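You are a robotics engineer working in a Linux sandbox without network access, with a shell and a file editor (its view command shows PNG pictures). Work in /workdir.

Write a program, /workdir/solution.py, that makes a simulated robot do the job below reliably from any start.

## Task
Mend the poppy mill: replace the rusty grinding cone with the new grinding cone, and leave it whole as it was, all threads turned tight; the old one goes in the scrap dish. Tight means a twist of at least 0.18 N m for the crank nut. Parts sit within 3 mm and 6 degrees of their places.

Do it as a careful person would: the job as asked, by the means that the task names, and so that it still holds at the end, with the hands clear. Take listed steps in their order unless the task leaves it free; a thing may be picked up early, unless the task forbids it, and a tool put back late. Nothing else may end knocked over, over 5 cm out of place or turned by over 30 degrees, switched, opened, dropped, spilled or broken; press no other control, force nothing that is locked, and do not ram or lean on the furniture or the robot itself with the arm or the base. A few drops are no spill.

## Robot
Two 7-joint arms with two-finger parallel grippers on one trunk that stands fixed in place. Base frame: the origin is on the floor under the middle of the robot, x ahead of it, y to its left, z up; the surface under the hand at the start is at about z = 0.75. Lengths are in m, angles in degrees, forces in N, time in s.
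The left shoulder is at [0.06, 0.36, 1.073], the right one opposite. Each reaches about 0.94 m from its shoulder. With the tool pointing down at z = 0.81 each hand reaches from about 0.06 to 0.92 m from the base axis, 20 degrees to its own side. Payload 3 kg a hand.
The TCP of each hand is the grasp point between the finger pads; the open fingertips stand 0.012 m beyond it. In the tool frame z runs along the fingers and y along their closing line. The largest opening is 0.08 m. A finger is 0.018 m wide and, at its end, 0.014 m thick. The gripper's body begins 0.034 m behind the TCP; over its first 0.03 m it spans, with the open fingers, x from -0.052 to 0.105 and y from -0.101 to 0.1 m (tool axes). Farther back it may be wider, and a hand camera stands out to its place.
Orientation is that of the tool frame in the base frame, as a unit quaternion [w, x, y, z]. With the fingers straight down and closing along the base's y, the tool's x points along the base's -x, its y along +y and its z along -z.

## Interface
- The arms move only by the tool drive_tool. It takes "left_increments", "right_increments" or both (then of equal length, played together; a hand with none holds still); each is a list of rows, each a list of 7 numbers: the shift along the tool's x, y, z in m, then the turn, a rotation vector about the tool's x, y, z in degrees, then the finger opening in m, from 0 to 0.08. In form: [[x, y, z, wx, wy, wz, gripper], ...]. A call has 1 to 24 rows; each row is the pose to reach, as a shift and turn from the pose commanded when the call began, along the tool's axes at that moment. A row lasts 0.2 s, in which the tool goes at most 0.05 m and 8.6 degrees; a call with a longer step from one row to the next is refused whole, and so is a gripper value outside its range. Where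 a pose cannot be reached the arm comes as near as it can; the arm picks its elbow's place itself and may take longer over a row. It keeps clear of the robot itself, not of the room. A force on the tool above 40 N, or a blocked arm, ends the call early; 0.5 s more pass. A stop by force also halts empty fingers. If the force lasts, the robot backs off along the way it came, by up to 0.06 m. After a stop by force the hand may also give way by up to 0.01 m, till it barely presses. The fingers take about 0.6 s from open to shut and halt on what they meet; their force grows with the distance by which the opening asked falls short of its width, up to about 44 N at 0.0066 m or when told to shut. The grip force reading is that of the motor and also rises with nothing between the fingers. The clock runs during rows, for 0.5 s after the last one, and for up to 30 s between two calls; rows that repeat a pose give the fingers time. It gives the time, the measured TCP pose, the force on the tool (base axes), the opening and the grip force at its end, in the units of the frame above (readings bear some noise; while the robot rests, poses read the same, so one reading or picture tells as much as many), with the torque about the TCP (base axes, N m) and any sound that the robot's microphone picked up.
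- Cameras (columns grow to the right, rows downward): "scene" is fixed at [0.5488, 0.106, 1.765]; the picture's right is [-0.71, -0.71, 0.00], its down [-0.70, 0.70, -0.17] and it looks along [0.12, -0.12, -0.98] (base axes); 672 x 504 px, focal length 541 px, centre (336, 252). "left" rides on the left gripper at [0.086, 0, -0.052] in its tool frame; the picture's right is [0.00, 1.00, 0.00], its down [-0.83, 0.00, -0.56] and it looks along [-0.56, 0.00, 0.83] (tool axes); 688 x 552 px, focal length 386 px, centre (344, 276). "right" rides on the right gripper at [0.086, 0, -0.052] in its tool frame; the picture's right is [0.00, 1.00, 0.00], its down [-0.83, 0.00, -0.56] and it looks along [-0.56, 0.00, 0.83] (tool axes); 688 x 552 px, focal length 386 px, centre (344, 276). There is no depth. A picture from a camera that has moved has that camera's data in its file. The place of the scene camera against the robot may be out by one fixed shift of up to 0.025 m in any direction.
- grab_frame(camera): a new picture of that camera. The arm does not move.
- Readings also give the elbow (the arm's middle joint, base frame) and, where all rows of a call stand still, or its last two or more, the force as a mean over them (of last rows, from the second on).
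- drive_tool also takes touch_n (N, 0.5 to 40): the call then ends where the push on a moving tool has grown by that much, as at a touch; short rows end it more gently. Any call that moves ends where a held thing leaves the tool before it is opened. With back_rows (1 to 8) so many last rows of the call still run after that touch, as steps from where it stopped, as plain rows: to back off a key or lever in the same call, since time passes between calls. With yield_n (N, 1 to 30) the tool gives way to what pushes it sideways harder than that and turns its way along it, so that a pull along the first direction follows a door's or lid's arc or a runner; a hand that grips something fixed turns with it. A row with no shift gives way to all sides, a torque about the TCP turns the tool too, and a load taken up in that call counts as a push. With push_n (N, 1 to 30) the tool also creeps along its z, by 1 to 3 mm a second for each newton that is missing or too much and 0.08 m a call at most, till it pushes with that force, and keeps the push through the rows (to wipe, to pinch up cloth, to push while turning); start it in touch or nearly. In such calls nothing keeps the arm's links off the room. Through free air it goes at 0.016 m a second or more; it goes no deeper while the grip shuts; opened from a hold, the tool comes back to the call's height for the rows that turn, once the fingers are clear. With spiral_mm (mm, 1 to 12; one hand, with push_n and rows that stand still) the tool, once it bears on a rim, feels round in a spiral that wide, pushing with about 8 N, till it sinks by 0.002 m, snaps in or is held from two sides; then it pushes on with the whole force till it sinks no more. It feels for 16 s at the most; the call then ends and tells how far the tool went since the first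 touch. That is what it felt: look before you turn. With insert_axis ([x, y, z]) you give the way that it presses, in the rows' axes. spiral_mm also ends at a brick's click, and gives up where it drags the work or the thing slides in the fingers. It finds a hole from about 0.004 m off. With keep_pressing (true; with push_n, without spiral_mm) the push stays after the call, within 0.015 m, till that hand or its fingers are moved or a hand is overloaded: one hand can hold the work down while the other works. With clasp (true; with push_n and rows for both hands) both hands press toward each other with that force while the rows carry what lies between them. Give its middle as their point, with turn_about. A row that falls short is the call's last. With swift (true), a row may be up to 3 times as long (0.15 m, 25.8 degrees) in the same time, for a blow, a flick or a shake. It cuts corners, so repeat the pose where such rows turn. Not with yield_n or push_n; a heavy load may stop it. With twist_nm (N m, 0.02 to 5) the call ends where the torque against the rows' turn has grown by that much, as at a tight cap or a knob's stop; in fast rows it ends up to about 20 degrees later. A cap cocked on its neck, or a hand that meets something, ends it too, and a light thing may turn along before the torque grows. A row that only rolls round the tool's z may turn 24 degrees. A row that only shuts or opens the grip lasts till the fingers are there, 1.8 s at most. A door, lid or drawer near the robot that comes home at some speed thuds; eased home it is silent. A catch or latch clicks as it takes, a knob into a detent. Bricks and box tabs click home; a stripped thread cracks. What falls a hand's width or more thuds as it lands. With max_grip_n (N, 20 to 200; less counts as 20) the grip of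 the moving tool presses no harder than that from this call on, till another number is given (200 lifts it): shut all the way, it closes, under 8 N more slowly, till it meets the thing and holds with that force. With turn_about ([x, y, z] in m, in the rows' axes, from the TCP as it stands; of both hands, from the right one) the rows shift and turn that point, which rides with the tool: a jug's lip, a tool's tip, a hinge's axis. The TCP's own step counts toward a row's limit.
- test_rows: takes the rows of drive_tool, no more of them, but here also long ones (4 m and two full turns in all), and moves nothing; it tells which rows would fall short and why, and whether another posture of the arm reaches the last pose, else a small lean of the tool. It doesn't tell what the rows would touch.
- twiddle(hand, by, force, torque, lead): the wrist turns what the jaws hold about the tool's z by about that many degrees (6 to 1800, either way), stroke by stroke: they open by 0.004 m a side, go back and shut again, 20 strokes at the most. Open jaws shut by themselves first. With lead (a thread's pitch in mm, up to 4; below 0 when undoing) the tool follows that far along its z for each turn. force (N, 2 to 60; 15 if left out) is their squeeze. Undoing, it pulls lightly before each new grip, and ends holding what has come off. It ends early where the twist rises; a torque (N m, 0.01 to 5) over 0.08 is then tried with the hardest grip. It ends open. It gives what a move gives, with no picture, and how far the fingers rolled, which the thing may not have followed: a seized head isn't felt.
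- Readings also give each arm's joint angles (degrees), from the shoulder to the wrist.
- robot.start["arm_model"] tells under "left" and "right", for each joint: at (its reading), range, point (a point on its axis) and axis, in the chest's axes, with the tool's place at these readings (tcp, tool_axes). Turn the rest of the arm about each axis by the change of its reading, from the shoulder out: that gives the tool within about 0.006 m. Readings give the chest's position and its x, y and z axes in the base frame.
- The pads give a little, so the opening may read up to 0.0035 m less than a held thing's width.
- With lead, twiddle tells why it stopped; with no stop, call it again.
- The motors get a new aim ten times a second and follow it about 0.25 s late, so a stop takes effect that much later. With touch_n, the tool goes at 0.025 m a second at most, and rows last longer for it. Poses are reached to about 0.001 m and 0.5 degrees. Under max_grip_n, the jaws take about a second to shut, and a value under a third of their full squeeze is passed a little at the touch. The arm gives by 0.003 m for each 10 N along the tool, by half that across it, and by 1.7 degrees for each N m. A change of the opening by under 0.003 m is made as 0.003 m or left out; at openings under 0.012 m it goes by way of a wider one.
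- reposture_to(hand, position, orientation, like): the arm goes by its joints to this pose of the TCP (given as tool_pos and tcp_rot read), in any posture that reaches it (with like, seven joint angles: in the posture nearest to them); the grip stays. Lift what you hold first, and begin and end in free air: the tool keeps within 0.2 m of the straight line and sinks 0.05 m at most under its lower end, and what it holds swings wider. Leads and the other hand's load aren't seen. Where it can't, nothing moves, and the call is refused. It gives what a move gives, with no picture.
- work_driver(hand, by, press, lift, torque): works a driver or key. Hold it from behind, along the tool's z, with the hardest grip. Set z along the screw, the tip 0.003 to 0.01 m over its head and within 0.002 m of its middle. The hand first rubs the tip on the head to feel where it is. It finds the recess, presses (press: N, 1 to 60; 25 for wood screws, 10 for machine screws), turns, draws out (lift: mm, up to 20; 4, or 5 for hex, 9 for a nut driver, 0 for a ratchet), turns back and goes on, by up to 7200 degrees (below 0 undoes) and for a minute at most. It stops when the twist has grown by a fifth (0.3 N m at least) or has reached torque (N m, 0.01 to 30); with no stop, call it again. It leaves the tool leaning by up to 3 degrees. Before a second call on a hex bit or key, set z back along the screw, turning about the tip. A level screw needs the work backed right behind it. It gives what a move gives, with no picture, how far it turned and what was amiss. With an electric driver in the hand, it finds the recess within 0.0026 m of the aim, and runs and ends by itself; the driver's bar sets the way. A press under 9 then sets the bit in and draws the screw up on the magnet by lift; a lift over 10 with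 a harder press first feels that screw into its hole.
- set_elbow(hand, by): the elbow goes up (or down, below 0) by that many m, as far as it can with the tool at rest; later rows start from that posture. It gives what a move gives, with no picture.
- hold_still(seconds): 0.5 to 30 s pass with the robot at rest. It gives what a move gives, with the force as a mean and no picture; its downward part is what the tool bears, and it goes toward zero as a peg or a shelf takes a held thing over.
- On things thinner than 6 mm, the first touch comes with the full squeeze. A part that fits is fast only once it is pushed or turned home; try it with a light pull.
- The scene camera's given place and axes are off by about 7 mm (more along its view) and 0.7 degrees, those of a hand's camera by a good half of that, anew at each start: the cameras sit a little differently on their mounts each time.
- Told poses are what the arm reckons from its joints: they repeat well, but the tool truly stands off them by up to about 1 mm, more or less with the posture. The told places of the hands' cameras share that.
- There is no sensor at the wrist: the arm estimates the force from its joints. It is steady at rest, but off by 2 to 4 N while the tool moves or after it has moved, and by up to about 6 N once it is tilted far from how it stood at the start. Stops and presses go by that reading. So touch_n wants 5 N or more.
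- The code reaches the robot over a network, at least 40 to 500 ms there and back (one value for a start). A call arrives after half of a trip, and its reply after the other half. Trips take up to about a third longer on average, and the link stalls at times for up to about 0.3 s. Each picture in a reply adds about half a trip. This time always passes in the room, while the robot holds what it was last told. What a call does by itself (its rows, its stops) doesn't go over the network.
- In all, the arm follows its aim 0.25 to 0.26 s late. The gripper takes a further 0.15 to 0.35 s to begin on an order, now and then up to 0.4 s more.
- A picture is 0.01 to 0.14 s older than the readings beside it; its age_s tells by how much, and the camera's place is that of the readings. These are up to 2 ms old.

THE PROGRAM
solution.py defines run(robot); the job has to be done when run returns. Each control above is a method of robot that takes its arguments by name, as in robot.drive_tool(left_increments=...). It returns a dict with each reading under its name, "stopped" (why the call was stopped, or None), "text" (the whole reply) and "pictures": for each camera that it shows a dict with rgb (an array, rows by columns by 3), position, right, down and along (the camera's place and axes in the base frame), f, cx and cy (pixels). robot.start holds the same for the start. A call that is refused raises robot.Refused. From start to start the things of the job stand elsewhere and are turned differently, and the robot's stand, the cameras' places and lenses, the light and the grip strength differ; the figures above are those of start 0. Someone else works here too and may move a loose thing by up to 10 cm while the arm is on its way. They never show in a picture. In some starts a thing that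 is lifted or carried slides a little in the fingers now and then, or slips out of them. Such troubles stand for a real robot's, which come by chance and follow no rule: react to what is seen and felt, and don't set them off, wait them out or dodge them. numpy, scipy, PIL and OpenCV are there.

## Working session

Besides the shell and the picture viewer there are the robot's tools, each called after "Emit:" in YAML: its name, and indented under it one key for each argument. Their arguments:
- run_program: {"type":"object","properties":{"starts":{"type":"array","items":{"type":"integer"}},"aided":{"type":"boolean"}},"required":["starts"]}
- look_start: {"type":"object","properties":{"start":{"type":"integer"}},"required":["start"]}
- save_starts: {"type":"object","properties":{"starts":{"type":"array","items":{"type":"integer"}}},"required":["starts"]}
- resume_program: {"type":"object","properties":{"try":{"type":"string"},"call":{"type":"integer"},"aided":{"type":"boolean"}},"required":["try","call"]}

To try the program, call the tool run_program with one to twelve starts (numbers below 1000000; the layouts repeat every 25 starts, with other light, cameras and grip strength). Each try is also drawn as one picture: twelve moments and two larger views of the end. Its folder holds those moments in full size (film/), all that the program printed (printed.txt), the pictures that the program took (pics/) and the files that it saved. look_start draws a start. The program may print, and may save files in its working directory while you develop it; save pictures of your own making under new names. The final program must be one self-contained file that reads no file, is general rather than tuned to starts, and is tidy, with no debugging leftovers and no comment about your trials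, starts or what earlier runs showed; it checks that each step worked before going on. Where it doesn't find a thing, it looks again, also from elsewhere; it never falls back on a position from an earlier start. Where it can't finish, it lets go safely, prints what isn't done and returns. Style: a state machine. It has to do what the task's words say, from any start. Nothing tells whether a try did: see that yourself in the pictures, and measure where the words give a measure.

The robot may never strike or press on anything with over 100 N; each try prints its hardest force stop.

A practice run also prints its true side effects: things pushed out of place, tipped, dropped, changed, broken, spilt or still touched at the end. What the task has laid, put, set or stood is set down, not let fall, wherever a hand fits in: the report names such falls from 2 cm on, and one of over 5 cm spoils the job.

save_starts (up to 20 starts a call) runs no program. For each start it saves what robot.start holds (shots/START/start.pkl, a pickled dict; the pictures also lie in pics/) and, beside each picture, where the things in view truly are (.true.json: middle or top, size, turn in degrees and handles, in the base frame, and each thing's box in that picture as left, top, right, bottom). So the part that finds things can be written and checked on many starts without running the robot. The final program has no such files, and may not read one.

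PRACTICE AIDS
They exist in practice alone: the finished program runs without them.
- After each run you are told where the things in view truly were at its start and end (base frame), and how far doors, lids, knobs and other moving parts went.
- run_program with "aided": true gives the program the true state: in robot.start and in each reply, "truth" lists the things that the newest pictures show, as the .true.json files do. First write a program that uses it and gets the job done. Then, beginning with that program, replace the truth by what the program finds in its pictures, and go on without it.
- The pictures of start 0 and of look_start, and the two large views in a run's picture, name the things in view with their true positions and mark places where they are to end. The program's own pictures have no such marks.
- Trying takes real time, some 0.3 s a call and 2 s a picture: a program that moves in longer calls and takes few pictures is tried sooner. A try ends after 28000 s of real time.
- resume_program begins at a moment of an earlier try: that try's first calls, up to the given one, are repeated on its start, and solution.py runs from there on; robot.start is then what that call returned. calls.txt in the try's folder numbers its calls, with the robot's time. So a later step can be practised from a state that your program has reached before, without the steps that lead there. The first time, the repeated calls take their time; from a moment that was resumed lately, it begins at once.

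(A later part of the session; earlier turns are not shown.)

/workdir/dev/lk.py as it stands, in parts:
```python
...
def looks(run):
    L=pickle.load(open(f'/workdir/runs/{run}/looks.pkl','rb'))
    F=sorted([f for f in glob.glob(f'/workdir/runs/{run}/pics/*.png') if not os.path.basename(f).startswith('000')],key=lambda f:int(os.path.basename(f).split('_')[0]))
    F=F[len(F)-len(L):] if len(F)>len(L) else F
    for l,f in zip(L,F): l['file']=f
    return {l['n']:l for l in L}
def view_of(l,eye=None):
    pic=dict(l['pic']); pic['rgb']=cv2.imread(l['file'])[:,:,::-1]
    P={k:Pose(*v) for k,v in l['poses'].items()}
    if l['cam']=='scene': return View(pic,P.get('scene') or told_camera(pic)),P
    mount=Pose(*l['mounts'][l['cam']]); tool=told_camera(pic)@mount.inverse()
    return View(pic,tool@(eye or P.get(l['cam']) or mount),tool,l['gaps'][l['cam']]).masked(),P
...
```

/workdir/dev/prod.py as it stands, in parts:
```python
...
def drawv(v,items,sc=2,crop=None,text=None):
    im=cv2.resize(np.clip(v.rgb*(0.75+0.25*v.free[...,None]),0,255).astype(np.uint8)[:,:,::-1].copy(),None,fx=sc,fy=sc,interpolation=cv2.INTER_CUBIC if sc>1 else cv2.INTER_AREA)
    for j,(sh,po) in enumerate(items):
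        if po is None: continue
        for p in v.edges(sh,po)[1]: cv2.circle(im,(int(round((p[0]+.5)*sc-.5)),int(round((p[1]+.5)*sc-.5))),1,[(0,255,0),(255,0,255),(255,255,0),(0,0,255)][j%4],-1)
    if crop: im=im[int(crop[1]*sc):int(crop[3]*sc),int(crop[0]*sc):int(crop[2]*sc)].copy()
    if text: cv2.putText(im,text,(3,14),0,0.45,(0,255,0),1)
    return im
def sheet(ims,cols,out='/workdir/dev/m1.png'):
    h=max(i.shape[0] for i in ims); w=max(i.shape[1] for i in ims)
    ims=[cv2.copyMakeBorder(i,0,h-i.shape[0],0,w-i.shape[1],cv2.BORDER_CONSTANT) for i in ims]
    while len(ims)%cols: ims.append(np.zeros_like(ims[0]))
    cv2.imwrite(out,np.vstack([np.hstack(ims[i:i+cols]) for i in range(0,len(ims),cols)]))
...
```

Emit:
run_program:
  starts: [1,3,8,9,11,15,16,17,18,22,23,24]
  aided: true

```text
start 1: the program ran to its end; ended at 625 s after 171 calls; force stops 0; side effects: none; picture: runs/025_start1/film.png
truly, at the start (base frame, m): grinding cone middle [0.695, -0.246, 0.784], turned -116.0 degrees; bearing bridge middle [0.765, -0.08, 0.871], turned -90.0 degrees; mill crank middle [0.765, -0.122, 0.897], turned -90.0 degrees; crank nut middle [0.765, -0.08, 0.898], turned -90.0 degrees; rusty grinding cone middle [0.765, -0.08, 0.844], turned -90.0 degrees; dish top [0.71, 0.125, 0.766], turned -90.0 degrees; scrap dish middle [0.71, 0.125, 0.771], turned -90.0 degrees; poppy mill middle [0.765, -0.08, 0.832], turned -90.0 degrees; mill work board middle [0.795, -0.08, 0.756], turned -90.0 degrees
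truly, at the end (base frame, m): grinding cone middle [0.765, -0.08, 0.844], turned -118.0 degrees; bearing bridge middle [0.766, -0.08, 0.871], turned -90.0 degrees; mill crank middle [0.765, -0.122, 0.897], turned -91.0 degrees; crank nut middle [0.765, -0.08, 0.898], turned 66.0 degrees; rusty grinding cone middle [0.7, 0.117, 0.788], turned -90.0 degrees; dish top [0.71, 0.125, 0.766], turned -90.0 degrees
The mill is mended and the rusty cone lies in the scrap dish.
calls 171 clock 624

start 3: the program ran to its end; ended at 920 s after 308 calls; force stops 0; side effects: none; picture: runs/025_start3/film.png
truly, at the start (base frame, m): grinding cone middle [0.638, -0.216, 0.784], turned 93.0 degrees; bearing bridge middle [0.765, -0.08, 0.871], turned -90.0 degrees; mill crank middle [0.765, -0.121, 0.897], turned -90.0 degrees; crank nut middle [0.765, -0.08, 0.898], turned -90.0 degrees; rusty grinding cone middle [0.765, -0.08, 0.844], turned -90.0 degrees; dish top [0.71, 0.125, 0.766], turned -90.0 degrees; scrap dish middle [0.71, 0.125, 0.771], turned -90.0 degrees; poppy mill middle [0.765, -0.08, 0.832], turned -90.0 degrees
truly, at the end (base frame, m): grinding cone middle [0.765, -0.08, 0.844], turned -141.0 degrees; bearing bridge middle [0.764, -0.08, 0.871], turned -90.0 degrees; mill crank middle [0.767, -0.121, 0.897], turned -87.0 degrees; crank nut middle [0.765, -0.08, 0.898], turned 76.0 degrees; rusty grinding cone middle [0.701, 0.12, 0.788], turned 172.0 degrees; dish top [0.711, 0.128, 0.766], turned -91.0 degrees
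The crank nut slipped out of the fingers.
The bearing bridge slipped out of the fingers.
The new grinding cone slipped out of the fingers.
The new grinding cone didn't stand upright, and needs a second look.
The new grinding cone didn't stand upright, and needs a second look.
The new grinding cone didn't stand upright, and needs a second look.
The crank nut hasn't come tight.
The mill is mended and the rusty cone lies in the scrap dish.
calls 308 clock 920

start 8: the program ran to its end; ended at 727 s after 206 calls; force stops 0; side effects: none; picture: runs/025_start8/film.png
truly, at the start (base frame, m): grinding cone middle [0.785, -0.051, 0.784], turned -112.0 degrees; bearing bridge middle [0.815, 0.12, 0.871], turned -90.0 degrees; mill crank middle [0.815, 0.079, 0.897], turned -90.0 degrees; crank nut middle [0.815, 0.12, 0.898], turned -90.0 degrees; rusty grinding cone middle [0.815, 0.12, 0.844], turned -90.0 degrees; dish top [0.76, 0.325, 0.766], turned -90.0 degrees; scrap dish middle [0.76, 0.325, 0.771], turned -90.0 degrees
truly, at the end (base frame, m): grinding cone middle [0.814, 0.121, 0.844], turned -96.0 degrees; bearing bridge middle [0.815, 0.12, 0.871], turned -90.0 degrees; mill crank middle [0.814, 0.079, 0.897], turned -90.0 degrees; crank nut middle [0.814, 0.121, 0.898], turned -112.0 degrees; rusty grinding cone middle [0.758, 0.325, 0.788], turned -99.0 degrees; dish top [0.76, 0.325, 0.766], turned -90.0 degrees
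The bearing bridge slipped out of the fingers.
The mill is mended and the rusty cone lies in the scrap dish.
calls 206 clock 727

start 9: the program ran to its end; ended at 642 s after 189 calls; force stops 0; side effects: none; picture: runs/025_start9/film.png
truly, at the start (base frame, m): grinding cone middle [0.727, -0.151, 0.784], turned 21.0 degrees; bearing bridge middle [0.765, 0.02, 0.871], turned -90.0 degrees; mill crank middle [0.765, -0.022, 0.897], turned -90.0 degrees; crank nut middle [0.765, 0.02, 0.898], turned -90.0 degrees; rusty grinding cone middle [0.765, 0.02, 0.844], turned -90.0 degrees; dish top [0.71, 0.225, 0.766], turned -90.0 degrees; scrap dish middle [0.71, 0.225, 0.771], turned -90.0 degrees; poppy mill middle [0.765, 0.02, 0.832], turned -90.0 degrees; mill work board middle [0.795, 0.02, 0.756], turned -90.0 degrees
truly, at the end (base frame, m): grinding cone middle [0.766, 0.02, 0.844], turned 23.0 degrees; bearing bridge middle [0.765, 0.02, 0.871], turned -90.0 degrees; mill crank middle [0.765, -0.021, 0.897], turned -90.0 degrees; crank nut middle [0.765, 0.02, 0.898], turned -116.0 degrees; rusty grinding cone middle [0.708, 0.224, 0.788], turned -90.0 degrees; dish top [0.71, 0.225, 0.766], turned -90.0 degrees
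The mill is mended and the rusty cone lies in the scrap dish.
calls 189 clock 642

start 11: the program ran to its end; ended at 1536 s after 266 calls; force stops 0; side effects: none; picture: runs/025_start11/film.png
truly, at the start (base frame, m): grinding cone middle [0.651, -0.26, 0.784], turned -70.0 degrees; bearing bridge middle [0.765, -0.08, 0.871], turned -90.0 degrees; mill crank middle [0.765, -0.122, 0.897], turned -90.0 degrees; crank nut middle [0.765, -0.08, 0.898], turned -90.0 degrees; rusty grinding cone middle [0.765, -0.08, 0.844], turned -90.0 degrees; dish top [0.71, 0.125, 0.766], turned -90.0 degrees; scrap dish middle [0.71, 0.125, 0.771], turned -90.0 degrees; poppy mill middle [0.765, -0.08, 0.832], turned -90.0 degrees
truly, at the end (base frame, m): grinding cone middle [0.651, -0.26, 0.784], turned -70.0 degrees; bearing bridge middle [0.534, -0.16, 0.754], turned -45.0 degrees; mill crank middle [0.689, -0.096, 0.813], turned 178.0 degrees; crank nut middle [0.576, -0.1, 0.758], turned -176.0 degrees; rusty grinding cone middle [0.765, -0.08, 0.844], turned -90.0 degrees; dish top [0.71, 0.125, 0.766], turned -90.0 degrees
The crank slipped out of the fingers.
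No hand gets at the crank.
No hand gets at the crank.
No hand gets at the crank.
No hand gets at the crank.
No hand gets at the crank.
No hand gets at the crank.
No hand gets at the crank.
No hand gets at the crank.
Stopped: No hand gets at the crank. Not done: the new grinding cone isn't in its place, the bearing bridge isn't in its place, the crank isn't in its place, the crank nut isn't in its place, the crank nut isn't tight, the rusty cone isn't in the scrap dish.
calls 266 clock 1535

start 15: the program ran to its end; ended at 606 s after 168 calls; force stops 0; side effects: none; picture: runs/025_start15/film.png
truly, at the start (base frame, m): grinding cone middle [0.636, -0.253, 0.784], turned 110.0 degrees; bearing bridge middle [0.765, -0.03, 0.871], turned -90.0 degrees; mill crank middle [0.765, -0.072, 0.897], turned -90.0 degrees; crank nut middle [0.765, -0.03, 0.898], turned -90.0 degrees; rusty grinding cone middle [0.765, -0.03, 0.844], turned -90.0 degrees; dish top [0.71, 0.175, 0.766], turned -90.0 degrees; scrap dish middle [0.71, 0.175, 0.771], turned -90.0 degrees; poppy mill middle [0.765, -0.03, 0.832], turned -90.0 degrees; mill work board middle [0.795, -0.03, 0.756], turned -90.0 degrees
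truly, at the end (base frame, m): grinding cone middle [0.764, -0.03, 0.844], turned 113.0 degrees; bearing bridge middle [0.766, -0.03, 0.871], turned -90.0 degrees; mill crank middle [0.766, -0.071, 0.897], turned -88.0 degrees; crank nut middle [0.765, -0.03, 0.898], turned 66.0 degrees; rusty grinding cone middle [0.698, 0.163, 0.788], turned -93.0 degrees; dish top [0.71, 0.175, 0.766], turned -90.0 degrees
The mill is mended and the rusty cone lies in the scrap dish.
calls 168 clock 606

start 16: the program ran to its end; ended at 577 s after 167 calls; force stops 0; side effects: none; picture: runs/025_start16/film.png
truly, at the start (base frame, m): grinding cone middle [0.731, -0.237, 0.784], turned 61.0 degrees; bearing bridge middle [0.765, -0.03, 0.871], turned -90.0 degrees; mill crank middle [0.765, -0.072, 0.897], turned -90.0 degrees; crank nut middle [0.765, -0.03, 0.898], turned -90.0 degrees; rusty grinding cone middle [0.765, -0.03, 0.844], turned -90.0 degrees; dish top [0.71, 0.175, 0.766], turned -90.0 degrees; scrap dish middle [0.71, 0.175, 0.771], turned -90.0 degrees
truly, at the end (base frame, m): grinding cone middle [0.765, -0.03, 0.844], turned 71.0 degrees; bearing bridge middle [0.766, -0.03, 0.871], turned -90.0 degrees; mill crank middle [0.765, -0.072, 0.897], turned -90.0 degrees; crank nut middle [0.765, -0.03, 0.898], turned 63.0 degrees; rusty grinding cone middle [0.69, 0.163, 0.788], turned -90.0 degrees; dish top [0.71, 0.175, 0.766], turned -90.0 degrees
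The mill is mended and the rusty cone lies in the scrap dish.
calls 167 clock 577

start 17: the program ran to its end; ended at 585 s after 168 calls; force stops 0; side effects: none; picture: runs/025_start17/film.png
truly, at the start (base frame, m): grinding cone middle [0.665, -0.222, 0.784], turned 175.0 degrees; bearing bridge middle [0.765, -0.08, 0.871], turned -90.0 degrees; mill crank middle [0.765, -0.121, 0.897], turned -90.0 degrees; crank nut middle [0.765, -0.08, 0.898], turned -90.0 degrees; rusty grinding cone middle [0.765, -0.08, 0.844], turned -90.0 degrees; dish top [0.71, 0.125, 0.766], turned -90.0 degrees; scrap dish middle [0.71, 0.125, 0.771], turned -90.0 degrees
truly, at the end (base frame, m): grinding cone middle [0.766, -0.08, 0.844], turned -174.0 degrees; bearing bridge middle [0.764, -0.08, 0.871], turned -90.0 degrees; mill crank middle [0.766, -0.122, 0.897], turned -88.0 degrees; crank nut middle [0.765, -0.08, 0.898], turned 62.0 degrees; rusty grinding cone middle [0.693, 0.114, 0.788], turned -90.0 degrees; dish top [0.71, 0.125, 0.766], turned -90.0 degrees
The mill is mended and the rusty cone lies in the scrap dish.
calls 168 clock 585

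start 18: the program ran to its end; ended at 695 s after 207 calls; force stops 0; side effects: none; picture: runs/025_start18/film.png
truly, at the start (base frame, m): grinding cone middle [0.615, -0.159, 0.779], turned -23.0 degrees; bearing bridge middle [0.765, 0.02, 0.871], turned -90.0 degrees; mill crank middle [0.765, -0.022, 0.897], turned -90.0 degrees; crank nut middle [0.765, 0.02, 0.898], turned -90.0 degrees; rusty grinding cone middle [0.765, 0.02, 0.844], turned -90.0 degrees; dish top [0.71, 0.225, 0.766], turned -90.0 degrees; scrap dish middle [0.71, 0.225, 0.771], turned -90.0 degrees
truly, at the end (base frame, m): grinding cone middle [0.765, 0.02, 0.844], turned 2.0 degrees; bearing bridge middle [0.766, 0.02, 0.871], turned -90.0 degrees; mill crank middle [0.766, -0.022, 0.897], turned -90.0 degrees; crank nut middle [0.765, 0.02, 0.898], turned -121.0 degrees; rusty grinding cone middle [0.709, 0.23, 0.788], turned -90.0 degrees; dish top [0.71, 0.225, 0.766], turned -90.0 degrees
The new grinding cone isn't where it was expected.
The crank has turned away from its place.
The mill is mended and the rusty cone lies in the scrap dish.
calls 207 clock 695

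start 22: the program ran to its end; ended at 673 s after 188 calls; force stops 1, the hardest at 40 N; side effects: none; picture: runs/025_start22/film.png
truly, at the start (base frame, m): grinding cone middle [0.685, -0.249, 0.784], turned -54.0 degrees; bearing bridge middle [0.765, -0.08, 0.871], turned -90.0 degrees; mill crank middle [0.765, -0.122, 0.897], turned -90.0 degrees; crank nut middle [0.765, -0.08, 0.898], turned -90.0 degrees; rusty grinding cone middle [0.765, -0.08, 0.844], turned -90.0 degrees; dish top [0.71, 0.125, 0.766], turned -90.0 degrees; scrap dish middle [0.71, 0.125, 0.771], turned -90.0 degrees; poppy mill middle [0.765, -0.08, 0.832], turned -90.0 degrees
truly, at the end (base frame, m): grinding cone middle [0.766, -0.081, 0.844], turned -43.0 degrees; bearing bridge middle [0.764, -0.08, 0.871], turned -90.0 degrees; mill crank middle [0.766, -0.122, 0.897], turned -90.0 degrees; crank nut middle [0.765, -0.08, 0.898], turned 60.0 degrees; rusty grinding cone middle [0.702, 0.121, 0.788], turned -90.0 degrees; dish top [0.71, 0.125, 0.766], turned -90.0 degrees
The crank has turned away from its place.
The mill is mended and the rusty cone lies in the scrap dish.
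calls 188 clock 672

start 23: the program ran to its end; ended at 658 s after 188 calls; force stops 0; side effects: none; picture: runs/025_start23/film.png
truly, at the start (base frame, m): grinding cone middle [0.73, -0.137, 0.784], turned 6.0 degrees; bearing bridge middle [0.765, 0.02, 0.871], turned -90.0 degrees; mill crank middle [0.765, -0.022, 0.897], turned -90.0 degrees; crank nut middle [0.765, 0.02, 0.898], turned -90.0 degrees; rusty grinding cone middle [0.765, 0.02, 0.844], turned -90.0 degrees; dish top [0.71, 0.225, 0.766], turned -90.0 degrees
truly, at the end (base frame, m): grinding cone middle [0.765, 0.02, 0.844], turned 7.0 degrees; bearing bridge middle [0.765, 0.019, 0.871], turned -90.0 degrees; mill crank middle [0.765, -0.022, 0.897], turned -90.0 degrees; crank nut middle [0.765, 0.02, 0.898], turned -120.0 degrees; rusty grinding cone middle [0.708, 0.227, 0.788], turned -90.0 degrees; dish top [0.71, 0.225, 0.766], turned -90.0 degrees
The mill is mended and the rusty cone lies in the scrap dish.
calls 188 clock 658

start 24: the program ran to its end; ended at 602 s after 175 calls; force stops 0; side effects: none; picture: runs/025_start24/film.png
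truly, at the start (base frame, m): grinding cone middle [0.713, -0.267, 0.784], turned -173.0 degrees; bearing bridge middle [0.765, -0.03, 0.871], turned -90.0 degrees; mill crank middle [0.765, -0.072, 0.897], turned -90.0 degrees; crank nut middle [0.765, -0.03, 0.898], turned -90.0 degrees; rusty grinding cone middle [0.765, -0.03, 0.844], turned -90.0 degrees; dish top [0.71, 0.175, 0.766], turned -90.0 degrees; scrap dish middle [0.71, 0.175, 0.771], turned -90.0 degrees
truly, at the end (base frame, m): grinding cone middle [0.765, -0.03, 0.844], turned -153.0 degrees; bearing bridge middle [0.765, -0.03, 0.871], turned -90.0 degrees; mill crank middle [0.765, -0.072, 0.897], turned -90.0 degrees; crank nut middle [0.765, -0.03, 0.898], turned 65.0 degrees; rusty grinding cone middle [0.697, 0.161, 0.788], turned -92.0 degrees; dish top [0.71, 0.175, 0.766], turned -90.0 degrees
The crank nut hasn't come tight.
The mill is mended and the rusty cone lies in the scrap dish.
calls 175 clock 602
```

```bash
cd /workdir; grep -n -v '^\[[0-9]* [0-9]*\]    [lr] ' runs/025_start11/log.txt | cut -c1-260 | sed -n 12,75p
```

```text
20:[14 95]    TW {'hand': 'right', 'by': -1800, 'force': 25, 'torque': 1.0, 'lead': -1.25} -> [765.  -80.  908.4] f[-1.4 -0.4 -0.8] gap41.6 gf0.1 q7 -196.0 ['fingers rolled: -1010.0', 'strokes: 6']
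21:[15 158]    TW {'hand': 'right', 'by': -1800, 'force': 25, 'torque': 1.0, 'lead': -1.25} -> [765.7 -79.1 910.8] f[-1.1 -1.2  0.8] gap39.6 gf0.2 q7 -196.7 ['fingers rolled: -720.0', 'strokes: 5']
22:[16 205]    TW {'hand': 'right', 'by': -1800, 'force': 25, 'torque': 1.0, 'lead': -1.25} -> [765.4 -79.8 917.9] f[-2.3 -0.1 -0.8] gap25.6 gf22.2 q7 -187.6 ['fingers rolled: -530.0', 'strokes: 4', 'stopped: it has come off its thread and is still held']
24:[17 206] STATE lift crank nut
26:[19 207]   measure_hold crank nut q0.83 was [-0.6 -0.5 14. ] now [ 1.  -0.1 14.2] t1.0 [764.8 -80.3 914.8] y-90.3 t0.5 ERR [-0.2 -0.3  0.8] true [765. -80. 922.] y19.0 t0 (0.2s)
27:[19 207] STATE park crank nut
32:[24 217]   measure_hold crank nut q0.87 was [ 1.  -0.1 14.2] now [ 1.5 -0.  13.9] t1.3 [ 574.2 -100.3  775.9] y74.6 t0.4 ERR [-0.7 -0.3  0.9] true [ 575. -100.  783.] y-176.0 t0 (0.1s)
33:[24 217]   lower lean1 [574.5 -99.8 750.5] y74.7 t0.0
39:[30 225]   recognise crank nut q0.93 [576.1 -99.1 750.2] y74.7 t0.2 ERR [0.1 1.  0.2] true [ 576. -100.  758.] y-176.0 t0 col[17.2 14.  10.3] (0.1s)
40:[30 225] STATE pick crank
41:[30 225]   plan crank right h0 lean0 askew0 open+20 at [0. 0. 7.]
44:[33 230]   recognise_on_spindle crank q0.84 [764.3 -79.7 876.4] y-90.1 t0.4 ERR [-0.6  0.8  0.1] true [ 765. -122.  897.] y-90.0 t0 col[53.1 21.4  7.1] (0.2s)
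45:[33 230]   plan crank right h0 lean0 askew0 open+20 at [0. 0. 7.]
49:[36 236] STATE lift crank
51:[38 238]   measure_hold crank q0.91 was [-0.2  0.1 13.5] now [-0.  -0.1 13.3] t0.7 [763.3 -79.  914. ] y-89.9 t0.3 ERR [-0.7  1.6  1.1] true [ 764. -122.  934.] y-90.0 t0 (0.2s)
52:[38 238] STATE park crank
54:[39 241] STATE after_slip crank
56:[40 242] MISHAP The crank slipped out of the fingers.
57:[40 242] STATE search crank
60:[43 246]   follow_mill q0.95 [764.3 -79.9 762.5] y-90.2 t0.0 was [764.5 -79.8 762.5] y-90.1 t0.0 true None (0.0s)
61:[43 246]   likely_places [618.8 -13.3]r60 [764.5 -79.8]r90 [698.2 -93. ]r55 [624.5 -79.8]r100 [624.5  60.2]r100 [484.5 -79.8]r100 last [618.8  27.6 915.2] true [689. -96. 813.] y179.0 t90 (0.0s)
62:[43 246] STATE search_at crank [618.8 -13.3 927.4]
66:[49 259]   spot crank askew=False q0.41 [629.8   3.3 783.6] y51.9 t172.8 | q0.40 [622.6  -5.5 793.8] y-113.1 t178.2 ERR [-64.8  56.  -45.2] true [689. -96. 813.] y179.0 t90 (12.4s)
67:[49 259]   spot crank askew=True q0.41 [606.5 -27.3 777.6] y-61.1 t64.3 | q0.35 [613.4 -31.  762.9] y-65.0 t58.9 ERR [-48.2  37.5 -32.3] true [689. -96. 813.] y179.0 t90 (29.1s)
68:[49 259] STATE search_at crank [764.5 -79.8 762.5]
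74:[58 306]   recognise_on_spindle crank q0.09 [764.6 -80.  874.8] y81.9 t0.5 ERR [81.5 57.1 82.6] true [689. -96. 813.] y179.0 t90 col[77.  78.2 70.4] (0.9s)
75:[58 306]   spot crank askew=False q0.38 [701.7 -22.6 782.3] y-91.8 t93.8 | q0.35 [691.4 -76.7 834.1] y-73.6 t90.3 ERR [ -7.3  31.7 -34.1] true [689. -96. 813.] y179.0 t90 (49.5s)
76:[58 306]   spot crank askew=True q0.46 [693.9 -63.6 867.9] y-35.3 t121.7 | q0.40 [701.5 -23.3 784.7] y-94.0 t94.2 ERR [ 0.7 14.  12.5] true [689. -96. 813.] y179.0 t90 (103.5s)
77:[58 306] STATE search_at crank [698.2 -93.  762.5]
82:[65 351]   spot crank askew=False q0.49 [692.  -24.1 795.2] y14.3 t175.6 | q0.42 [685.1 -22.  781. ] y-106.3 t92.8 ERR [ -4.9  30.  -36. ] true [689. -96. 813.] y179.0 t90 (10.3s)
83:[65 351]   spot crank askew=True q0.50 [690.6 -21.5 786.4] y41.3 t167.9 | q0.48 [691.4 -27.  801.1] y-71.9 t175.7 ERR [ -4.9  30.3 -39. ] true [689. -96. 813.] y179.0 t90 (22.3s)
84:[65 351] STATE search_at crank [624.5 -79.8 762.5]
88:[71 393]   spot crank askew=False q0.43 [673.3 -20.5 781.5] y-103.2 t92.0 | q0.43 [673.  -19.9 772.8] y-108.8 t91.9 ERR [ -9.   29.8 -36. ] true [689. -96. 813.] y179.0 t90 (19.6s)
89:[71 393]   spot crank askew=True q0.55 [675.7 -36.2 769.7] y-117.9 t56.7 | q0.52 [ 672.6 -108.1  780.6] y156.3 t144.4 ERR [-11.2  17.9 -23.4] true [689. -96. 813.] y179.0 t90 (41.5s)
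90:[71 393] STATE search_at crank [624.5  60.2 762.5]
94:[77 434]   spot crank askew=False q0.65 [623.3  51.  766.9] y86.1 t107.2 | q0.63 [624.8  52.  762.2] y84.6 t106.7 ERR [-85.4 188.8 -50.6] true [689. -96. 813.] y179.0 t90 (23.2s)
95:[77 434]   spot crank askew=True q0.61 [618.5  50.5 782. ] y94.6 t107.7 | q0.55 [603.1 182.1 833. ] y-138.1 t107.9 ERR [-85.8 188.6 -43.2] true [689. -96. 813.] y179.0 t90 (46.9s)
96:[77 434] STATE search_at crank [484.5 -79.8 762.5]
100:[83 476]   spot crank askew=False q0.54 [ 472.2 -117.8  769.2] y-90.2 t104.9 | q0.42 [439.  -62.4 763.8] y-93.9 t91.7 ERR [-237.2  -63.1  -49.2] true [689. -96. 813.] y179.0 t90 (19.0s)
101:[83 476]   spot crank askew=True q0.63 [ 550.  -180.8  826.3] y139.5 t137.5 | q0.55 [ 470.8 -107.6  759.6] y-96.0 t63.7 ERR [-131.6  -56.7  -22.9] true [689. -96. 813.] y179.0 t90 (38.0s)
102:[83 476] STATE search_at crank [484.5  60.2 762.5]
106:[89 517]   spot crank askew=False q0.45 [417.8  85.1 762.9] y-89.9 t89.2 | q0.43 [417.9  88.8 758.7] y-92.0 t89.5 ERR [-290.9  139.   -51. ] true [689. -96. 813.] y179.0 t90 (23.7s)
107:[89 517]   spot crank askew=True q0.46 [548.6  88.9 834.1] y141.4 t134.9 | q0.41 [432.4  78.6 760.8] y-95.7 t92.7 ERR [-129.4  207.4  -17.9] true [689. -96. 813.] y179.0 t90 (43.6s)
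108:[89 517] STATE search_at crank [764.5  60.2 762.5]
111:[92 554]    REPOSTURE [-17.3, -35.4, 0.8, 150.9, 0.6, 64.4, -16.9] 
115:[98 566]   spot crank askew=False q0.52 [766.7   7.  783.6] y-165.9 t90.7 | q0.46 [775.3   5.6 783.4] y179.2 t95.9 ERR [ 41.1  74.6 -32. ] true [689. -96. 813.] y179.0 t90 (36.4s)
116:[98 566]   spot crank askew=True q0.54 [770.5   3.  776.7] y-174.2 t59.5 | q0.52 [764.9  13.8 778. ] y-169.6 t60.7 ERR [ 41.  78. -28.] true [689. -96. 813.] y179.0 t90 (84.9s)
117:[98 566] STATE search_at crank [ 624.5 -219.8  762.5]
123:[106 613]   spot crank askew=False q0.38 [ 553.9 -143.3  762.8] y-99.5 t85.2 | q0.38 [ 686.4 -179.2  770.6] y117.4 t86.9 ERR [-164.7  -82.8  -45.8] true [689. -96. 813.] y179.0 t90 (27.7s)
124:[106 613]   spot crank askew=True q0.48 [ 666.8 -170.7  779. ] y91.9 t65.8 | q0.46 [ 666.3 -173.5  769. ] y91.8 t58.8 ERR [ -9.1 -30.2 -32.1] true [689. -96. 813.] y179.0 t90 (58.6s)
125:[106 613] STATE search_at crank [624.5 200.2 762.5]
129:[112 655]   spot crank askew=False q0.57 [626.  221.1 767.4] y-81.2 t113.8 | q0.55 [625.8  64.8 762. ] y88.5 t101.0 ERR [-84.4 276.  -48.4] true [689. -96. 813.] y179.0 t90 (23.8s)
130:[112 655]   spot crank askew=True q0.57 [628.8 219.6 766.1] y-84.5 t109.3 | q0.55 [616.5 219.8 791.8] y-105.1 t114.8 ERR [-79.2 273.5 -51.6] true [689. -96. 813.] y179.0 t90 (54.8s)
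131:[112 655] STATE search_at crank [ 484.5 -219.8  762.5]
135:[118 697]   spot crank askew=False q0.50 [ 475.1 -120.3  772.4] y-98.7 t92.7 | q0.39 [ 523.  -203.   760.9] y79.6 t87.8 ERR [-235.3  -65.   -47.3] true [689. -96. 813.] y179.0 t90 (14.8s)
136:[118 697]   spot crank askew=True q0.34 [ 427.2 -158.1  760. ] y-104.5 t88.6 | q0.33 [ 416.6 -296.1  765.8] y89.0 t95.3 ERR [-292.1  -97.2  -52.9] true [689. -96. 813.] y179.0 t90 (28.8s)
137:[118 697] STATE search_at crank [484.5 200.2 762.5]
141:[124 739]   spot crank askew=False q0.34 [555.3 224.7 762.9] y-87.4 t90.6 | q0.34 [543.2 221.2 759.8] y-85.1 t92.1 ERR [-112.8  279.3  -52.2] true [689. -96. 813.] y179.0 t90 (25.6s)
142:[124 739]   spot crank askew=True q0.49 [552.9 184.4 833.1] y-144.0 t137.2 | q0.46 [543.1 176.2 833.7] y-119.7 t133.9 ERR [-124.2  257.8  -18.7] true [689. -96. 813.] y179.0 t90 (47.8s)
143:[124 739] STATE search_at crank [ 764.5 -219.8  762.5]
147:[130 781]   spot crank askew=False q0.52 [ 764.2 -165.   786. ] y178.0 t89.7 | q0.51 [ 767.3 -165.4  786.7] y173.5 t93.6 ERR [ 38.7 -40.9 -20.8] true [689. -96. 813.] y179.0 t90 (23.6s)
148:[130 781]   spot crank askew=True q0.55 [ 766.6 -169.3  802.8] y161.0 t67.9 | q0.53 [ 714.7 -159.4  774.3] y-22.0 t51.9 ERR [ 37.9 -50.2 -16.9] true [689. -96. 813.] y179.0 t90 (47.2s)
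149:[130 781] STATE pick bearing bridge
150:[130 781]   plan bearing bridge right h0 lean0 askew0 open+20 at [0. 0. 6.]
```

View /workdir/runs/025_start11/film.png

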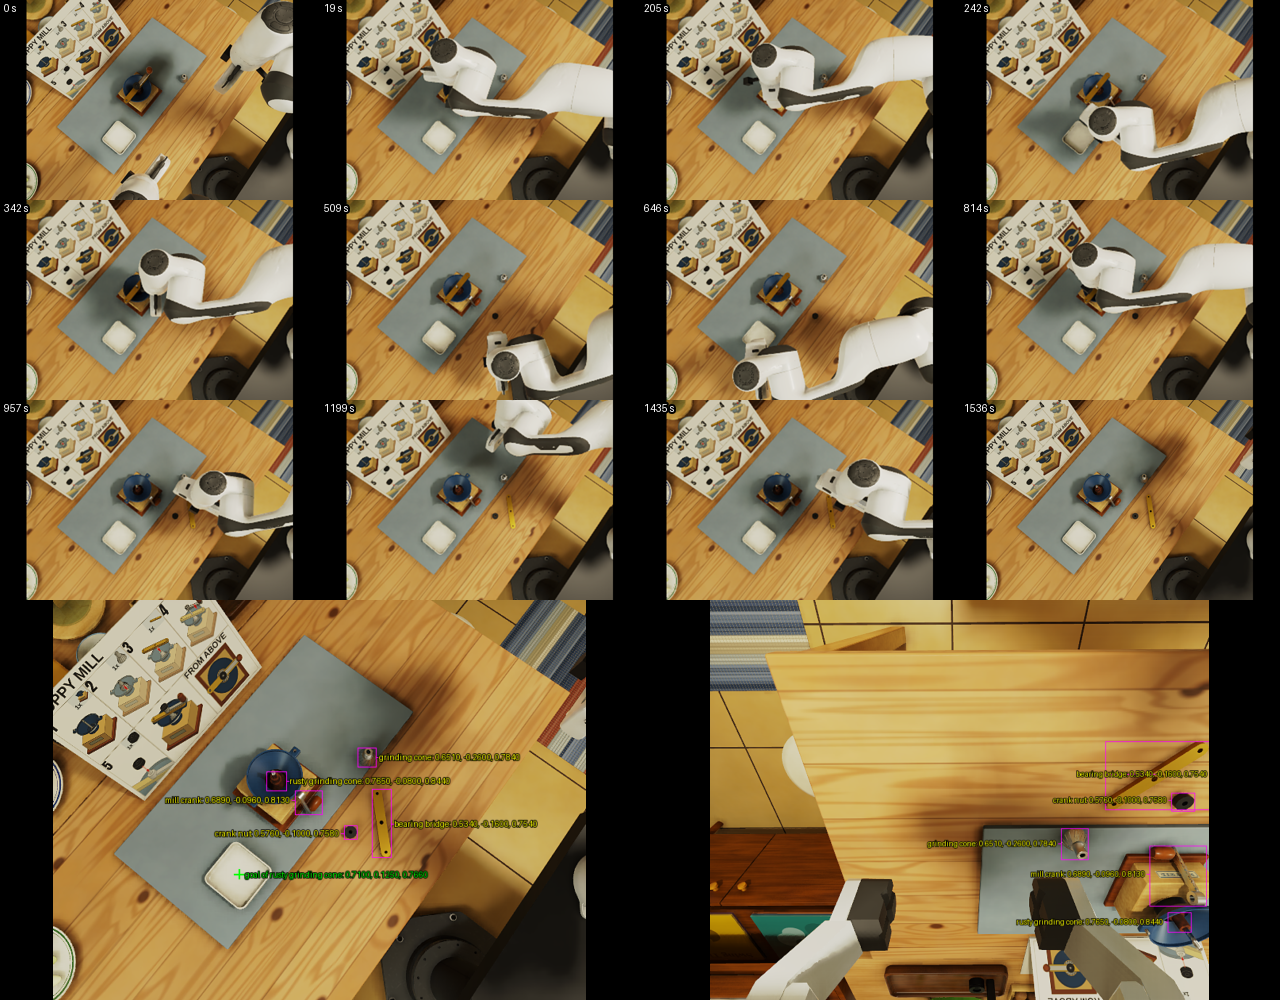

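```bash
cd /workdir; ls runs/025_start11/pics | head -40 | tr '\n' ' '; sed -n 52,56p runs/025_start11/log.txt | cut -c1-300; cat dev/lk.py; cat dev/prod.py; python - <<'E'
from PIL import Image
import glob
fs=sorted(glob.glob('/workdir/runs/025_start11/pics/*.png'))
sel=[f for f in fs if int(f.split('/')[-1].split('_')[0]) in (52,54,56,58,61,63,65,67)]
print(sel)
E
```

```text
000_left.json 000_left.png 000_right.json 000_right.png 000_scene.json 000_scene.png 003_scene.json 003_scene.png 005_right.json 005_right.png 008_right.json 008_right.png 010_right.json 010_right.png 013_right.json 013_right.png 025_right.json 025_right.png 031_right.json 031_right.png 037_right.json 037_right.png 041_right.json 041_right.png 046_right.json 046_right.png 052_scene.json 052_scene.png 054_right.json 054_right.png 056_right.json 056_right.png 058_right.json 058_right.png 061_right.json 061_right.png 063_right.json 063_right.png 066_right.json 066_right.png [38 238] STATE park crank
[39 241]    r 6r [-140.6  189.9    0.8] [-0.4 -0.1  0.4] g0  -> [618.7  27.6 928.5] f[-0.7 -1.1 -0.6] tz-0.02 gap0.0 gf29.3 q [18, 33, 20, 95, -13, 54, -47] row 5: the held thing left the tool 
[39 241] STATE after_slip crank
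[40 242]    r 1r [0. 0. 0.] [0. 0. 0.] g12  -> [618.6  27.7 928.6] f[-0.4 -0.1  0. ] tz-0.09 gap12.0 gf0.0 q [18, 33, 20, 95, -13, 54, -48]  
[40 242] MISHAP The crank slipped out of the fingers.
from prod import *
def looks(run):
    L=pickle.load(open(f'/workdir/runs/{run}/looks.pkl','rb'))
    F=sorted([f for f in glob.glob(f'/workdir/runs/{run}/pics/*.png') if not os.path.basename(f).startswith('000')],key=lambda f:int(os.path.basename(f).split('_')[0]))
    F=F[len(F)-len(L):] if len(F)>len(L) else F
    for l,f in zip(L,F): l['file']=f
    return {l['n']:l for l in L}
def view_of(l,eye=None):
    pic=dict(l['pic']); pic['rgb']=cv2.imread(l['file'])[:,:,::-1]
    P={k:Pose(*v) for k,v in l['poses'].items()}
    if l['cam']=='scene': return View(pic,P.get('scene') or told_camera(pic)),P
    mount=Pose(*l['mounts'][l['cam']]); tool=told_camera(pic)@mount.inverse()
    return View(pic,tool@(eye or P.get(l['cam']) or mount),tool,l['gaps'][l['cam']]).masked(),P
def truth_of(l): return {t['name']:t for t in l['truth'] or []}
def bench_of(P):
    b=Bench(); b.mill,b.board,b.dish=P.get('mill'),P.get('board'),P.get('dish')
    for p in b.parts: p.pose=P.get(p.name)
    return b
import glob,pickle,json,time,sys,os
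for _f in sorted(glob.glob('/workdir/dev/src/*.py')): exec(compile(open(_f).read(),_f,'exec'))
np.set_printoptions(precision=2,suppress=True,linewidth=200)
def tool_of(r,h):
    q=r[h+'_tcp_rot']; return Pose(r[h+'_tool_pos'],Rotation.from_quat([*q[1:],q[0]]).as_matrix())
def drawv(v,items,sc=2,crop=None,text=None):
    im=cv2.resize(np.clip(v.rgb*(0.75+0.25*v.free[...,None]),0,255).astype(np.uint8)[:,:,::-1].copy(),None,fx=sc,fy=sc,interpolation=cv2.INTER_CUBIC if sc>1 else cv2.INTER_AREA)
    for j,(sh,po) in enumerate(items):
        if po is None: continue
        for p in v.edges(sh,po)[1]: cv2.circle(im,(int(round((p[0]+.5)*sc-.5)),int(round((p[1]+.5)*sc-.5))),1,[(0,255,0),(255,0,255),(255,255,0),(0,0,255)][j%4],-1)
    if crop: im=im[int(crop[1]*sc):int(crop[3]*sc),int(crop[0]*sc):int(crop[2]*sc)].copy()
    if text: cv2.putText(im,text,(3,14),0,0.45,(0,255,0),1)
    return im
def sheet(ims,cols,out='/workdir/dev/m1.png'):
    h=max(i.shape[0] for i in ims); w=max(i.shape[1] for i in ims)
    ims=[cv2.copyMakeBorder(i,0,h-i.shape[0],0,w-i.shape[1],cv2.BORDER_CONSTANT) for i in ims]
    while len(ims)%cols: ims.append(np.zeros_like(ims[0]))
    cv2.imwrite(out,np.vstack([np.hstack(ims[i:i+cols]) for i in range(0,len(ims),cols)]))
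def shot_truth(s):
    T={}
    for f in glob.glob(f'/workdir/shots/{s}/**/*.true.json',recursive=True):
        d=json.load(open(f)); d=d if isinstance(d,list) else d.get('things',d)
        for t in d: T[t['name']]=t
    return T
['/workdir/runs/025_start11/pics/052_scene.png', '/workdir/runs/025_start11/pics/054_right.png', '/workdir/runs/025_start11/pics/056_right.png', '/workdir/runs/025_start11/pics/058_right.png', '/workdir/runs/025_start11/pics/061_right.png', '/workdir/runs/025_start11/pics/063_right.png']
```

```bash
cd /workdir/dev; python - <<'E'
from lk import *
L=looks('025_start11')
ns=[n for n in L if 42<n<66]
print(ns)
ims=[]
for n in ns[:12]:
    v,P=view_of(L[n]); ims.append(drawv(v,[],0.62,text=str(n)))
sheet(ims,4)
E
```

```text
[43, 45, 47, 49, 51, 53, 56, 58, 61, 63, 65]
```

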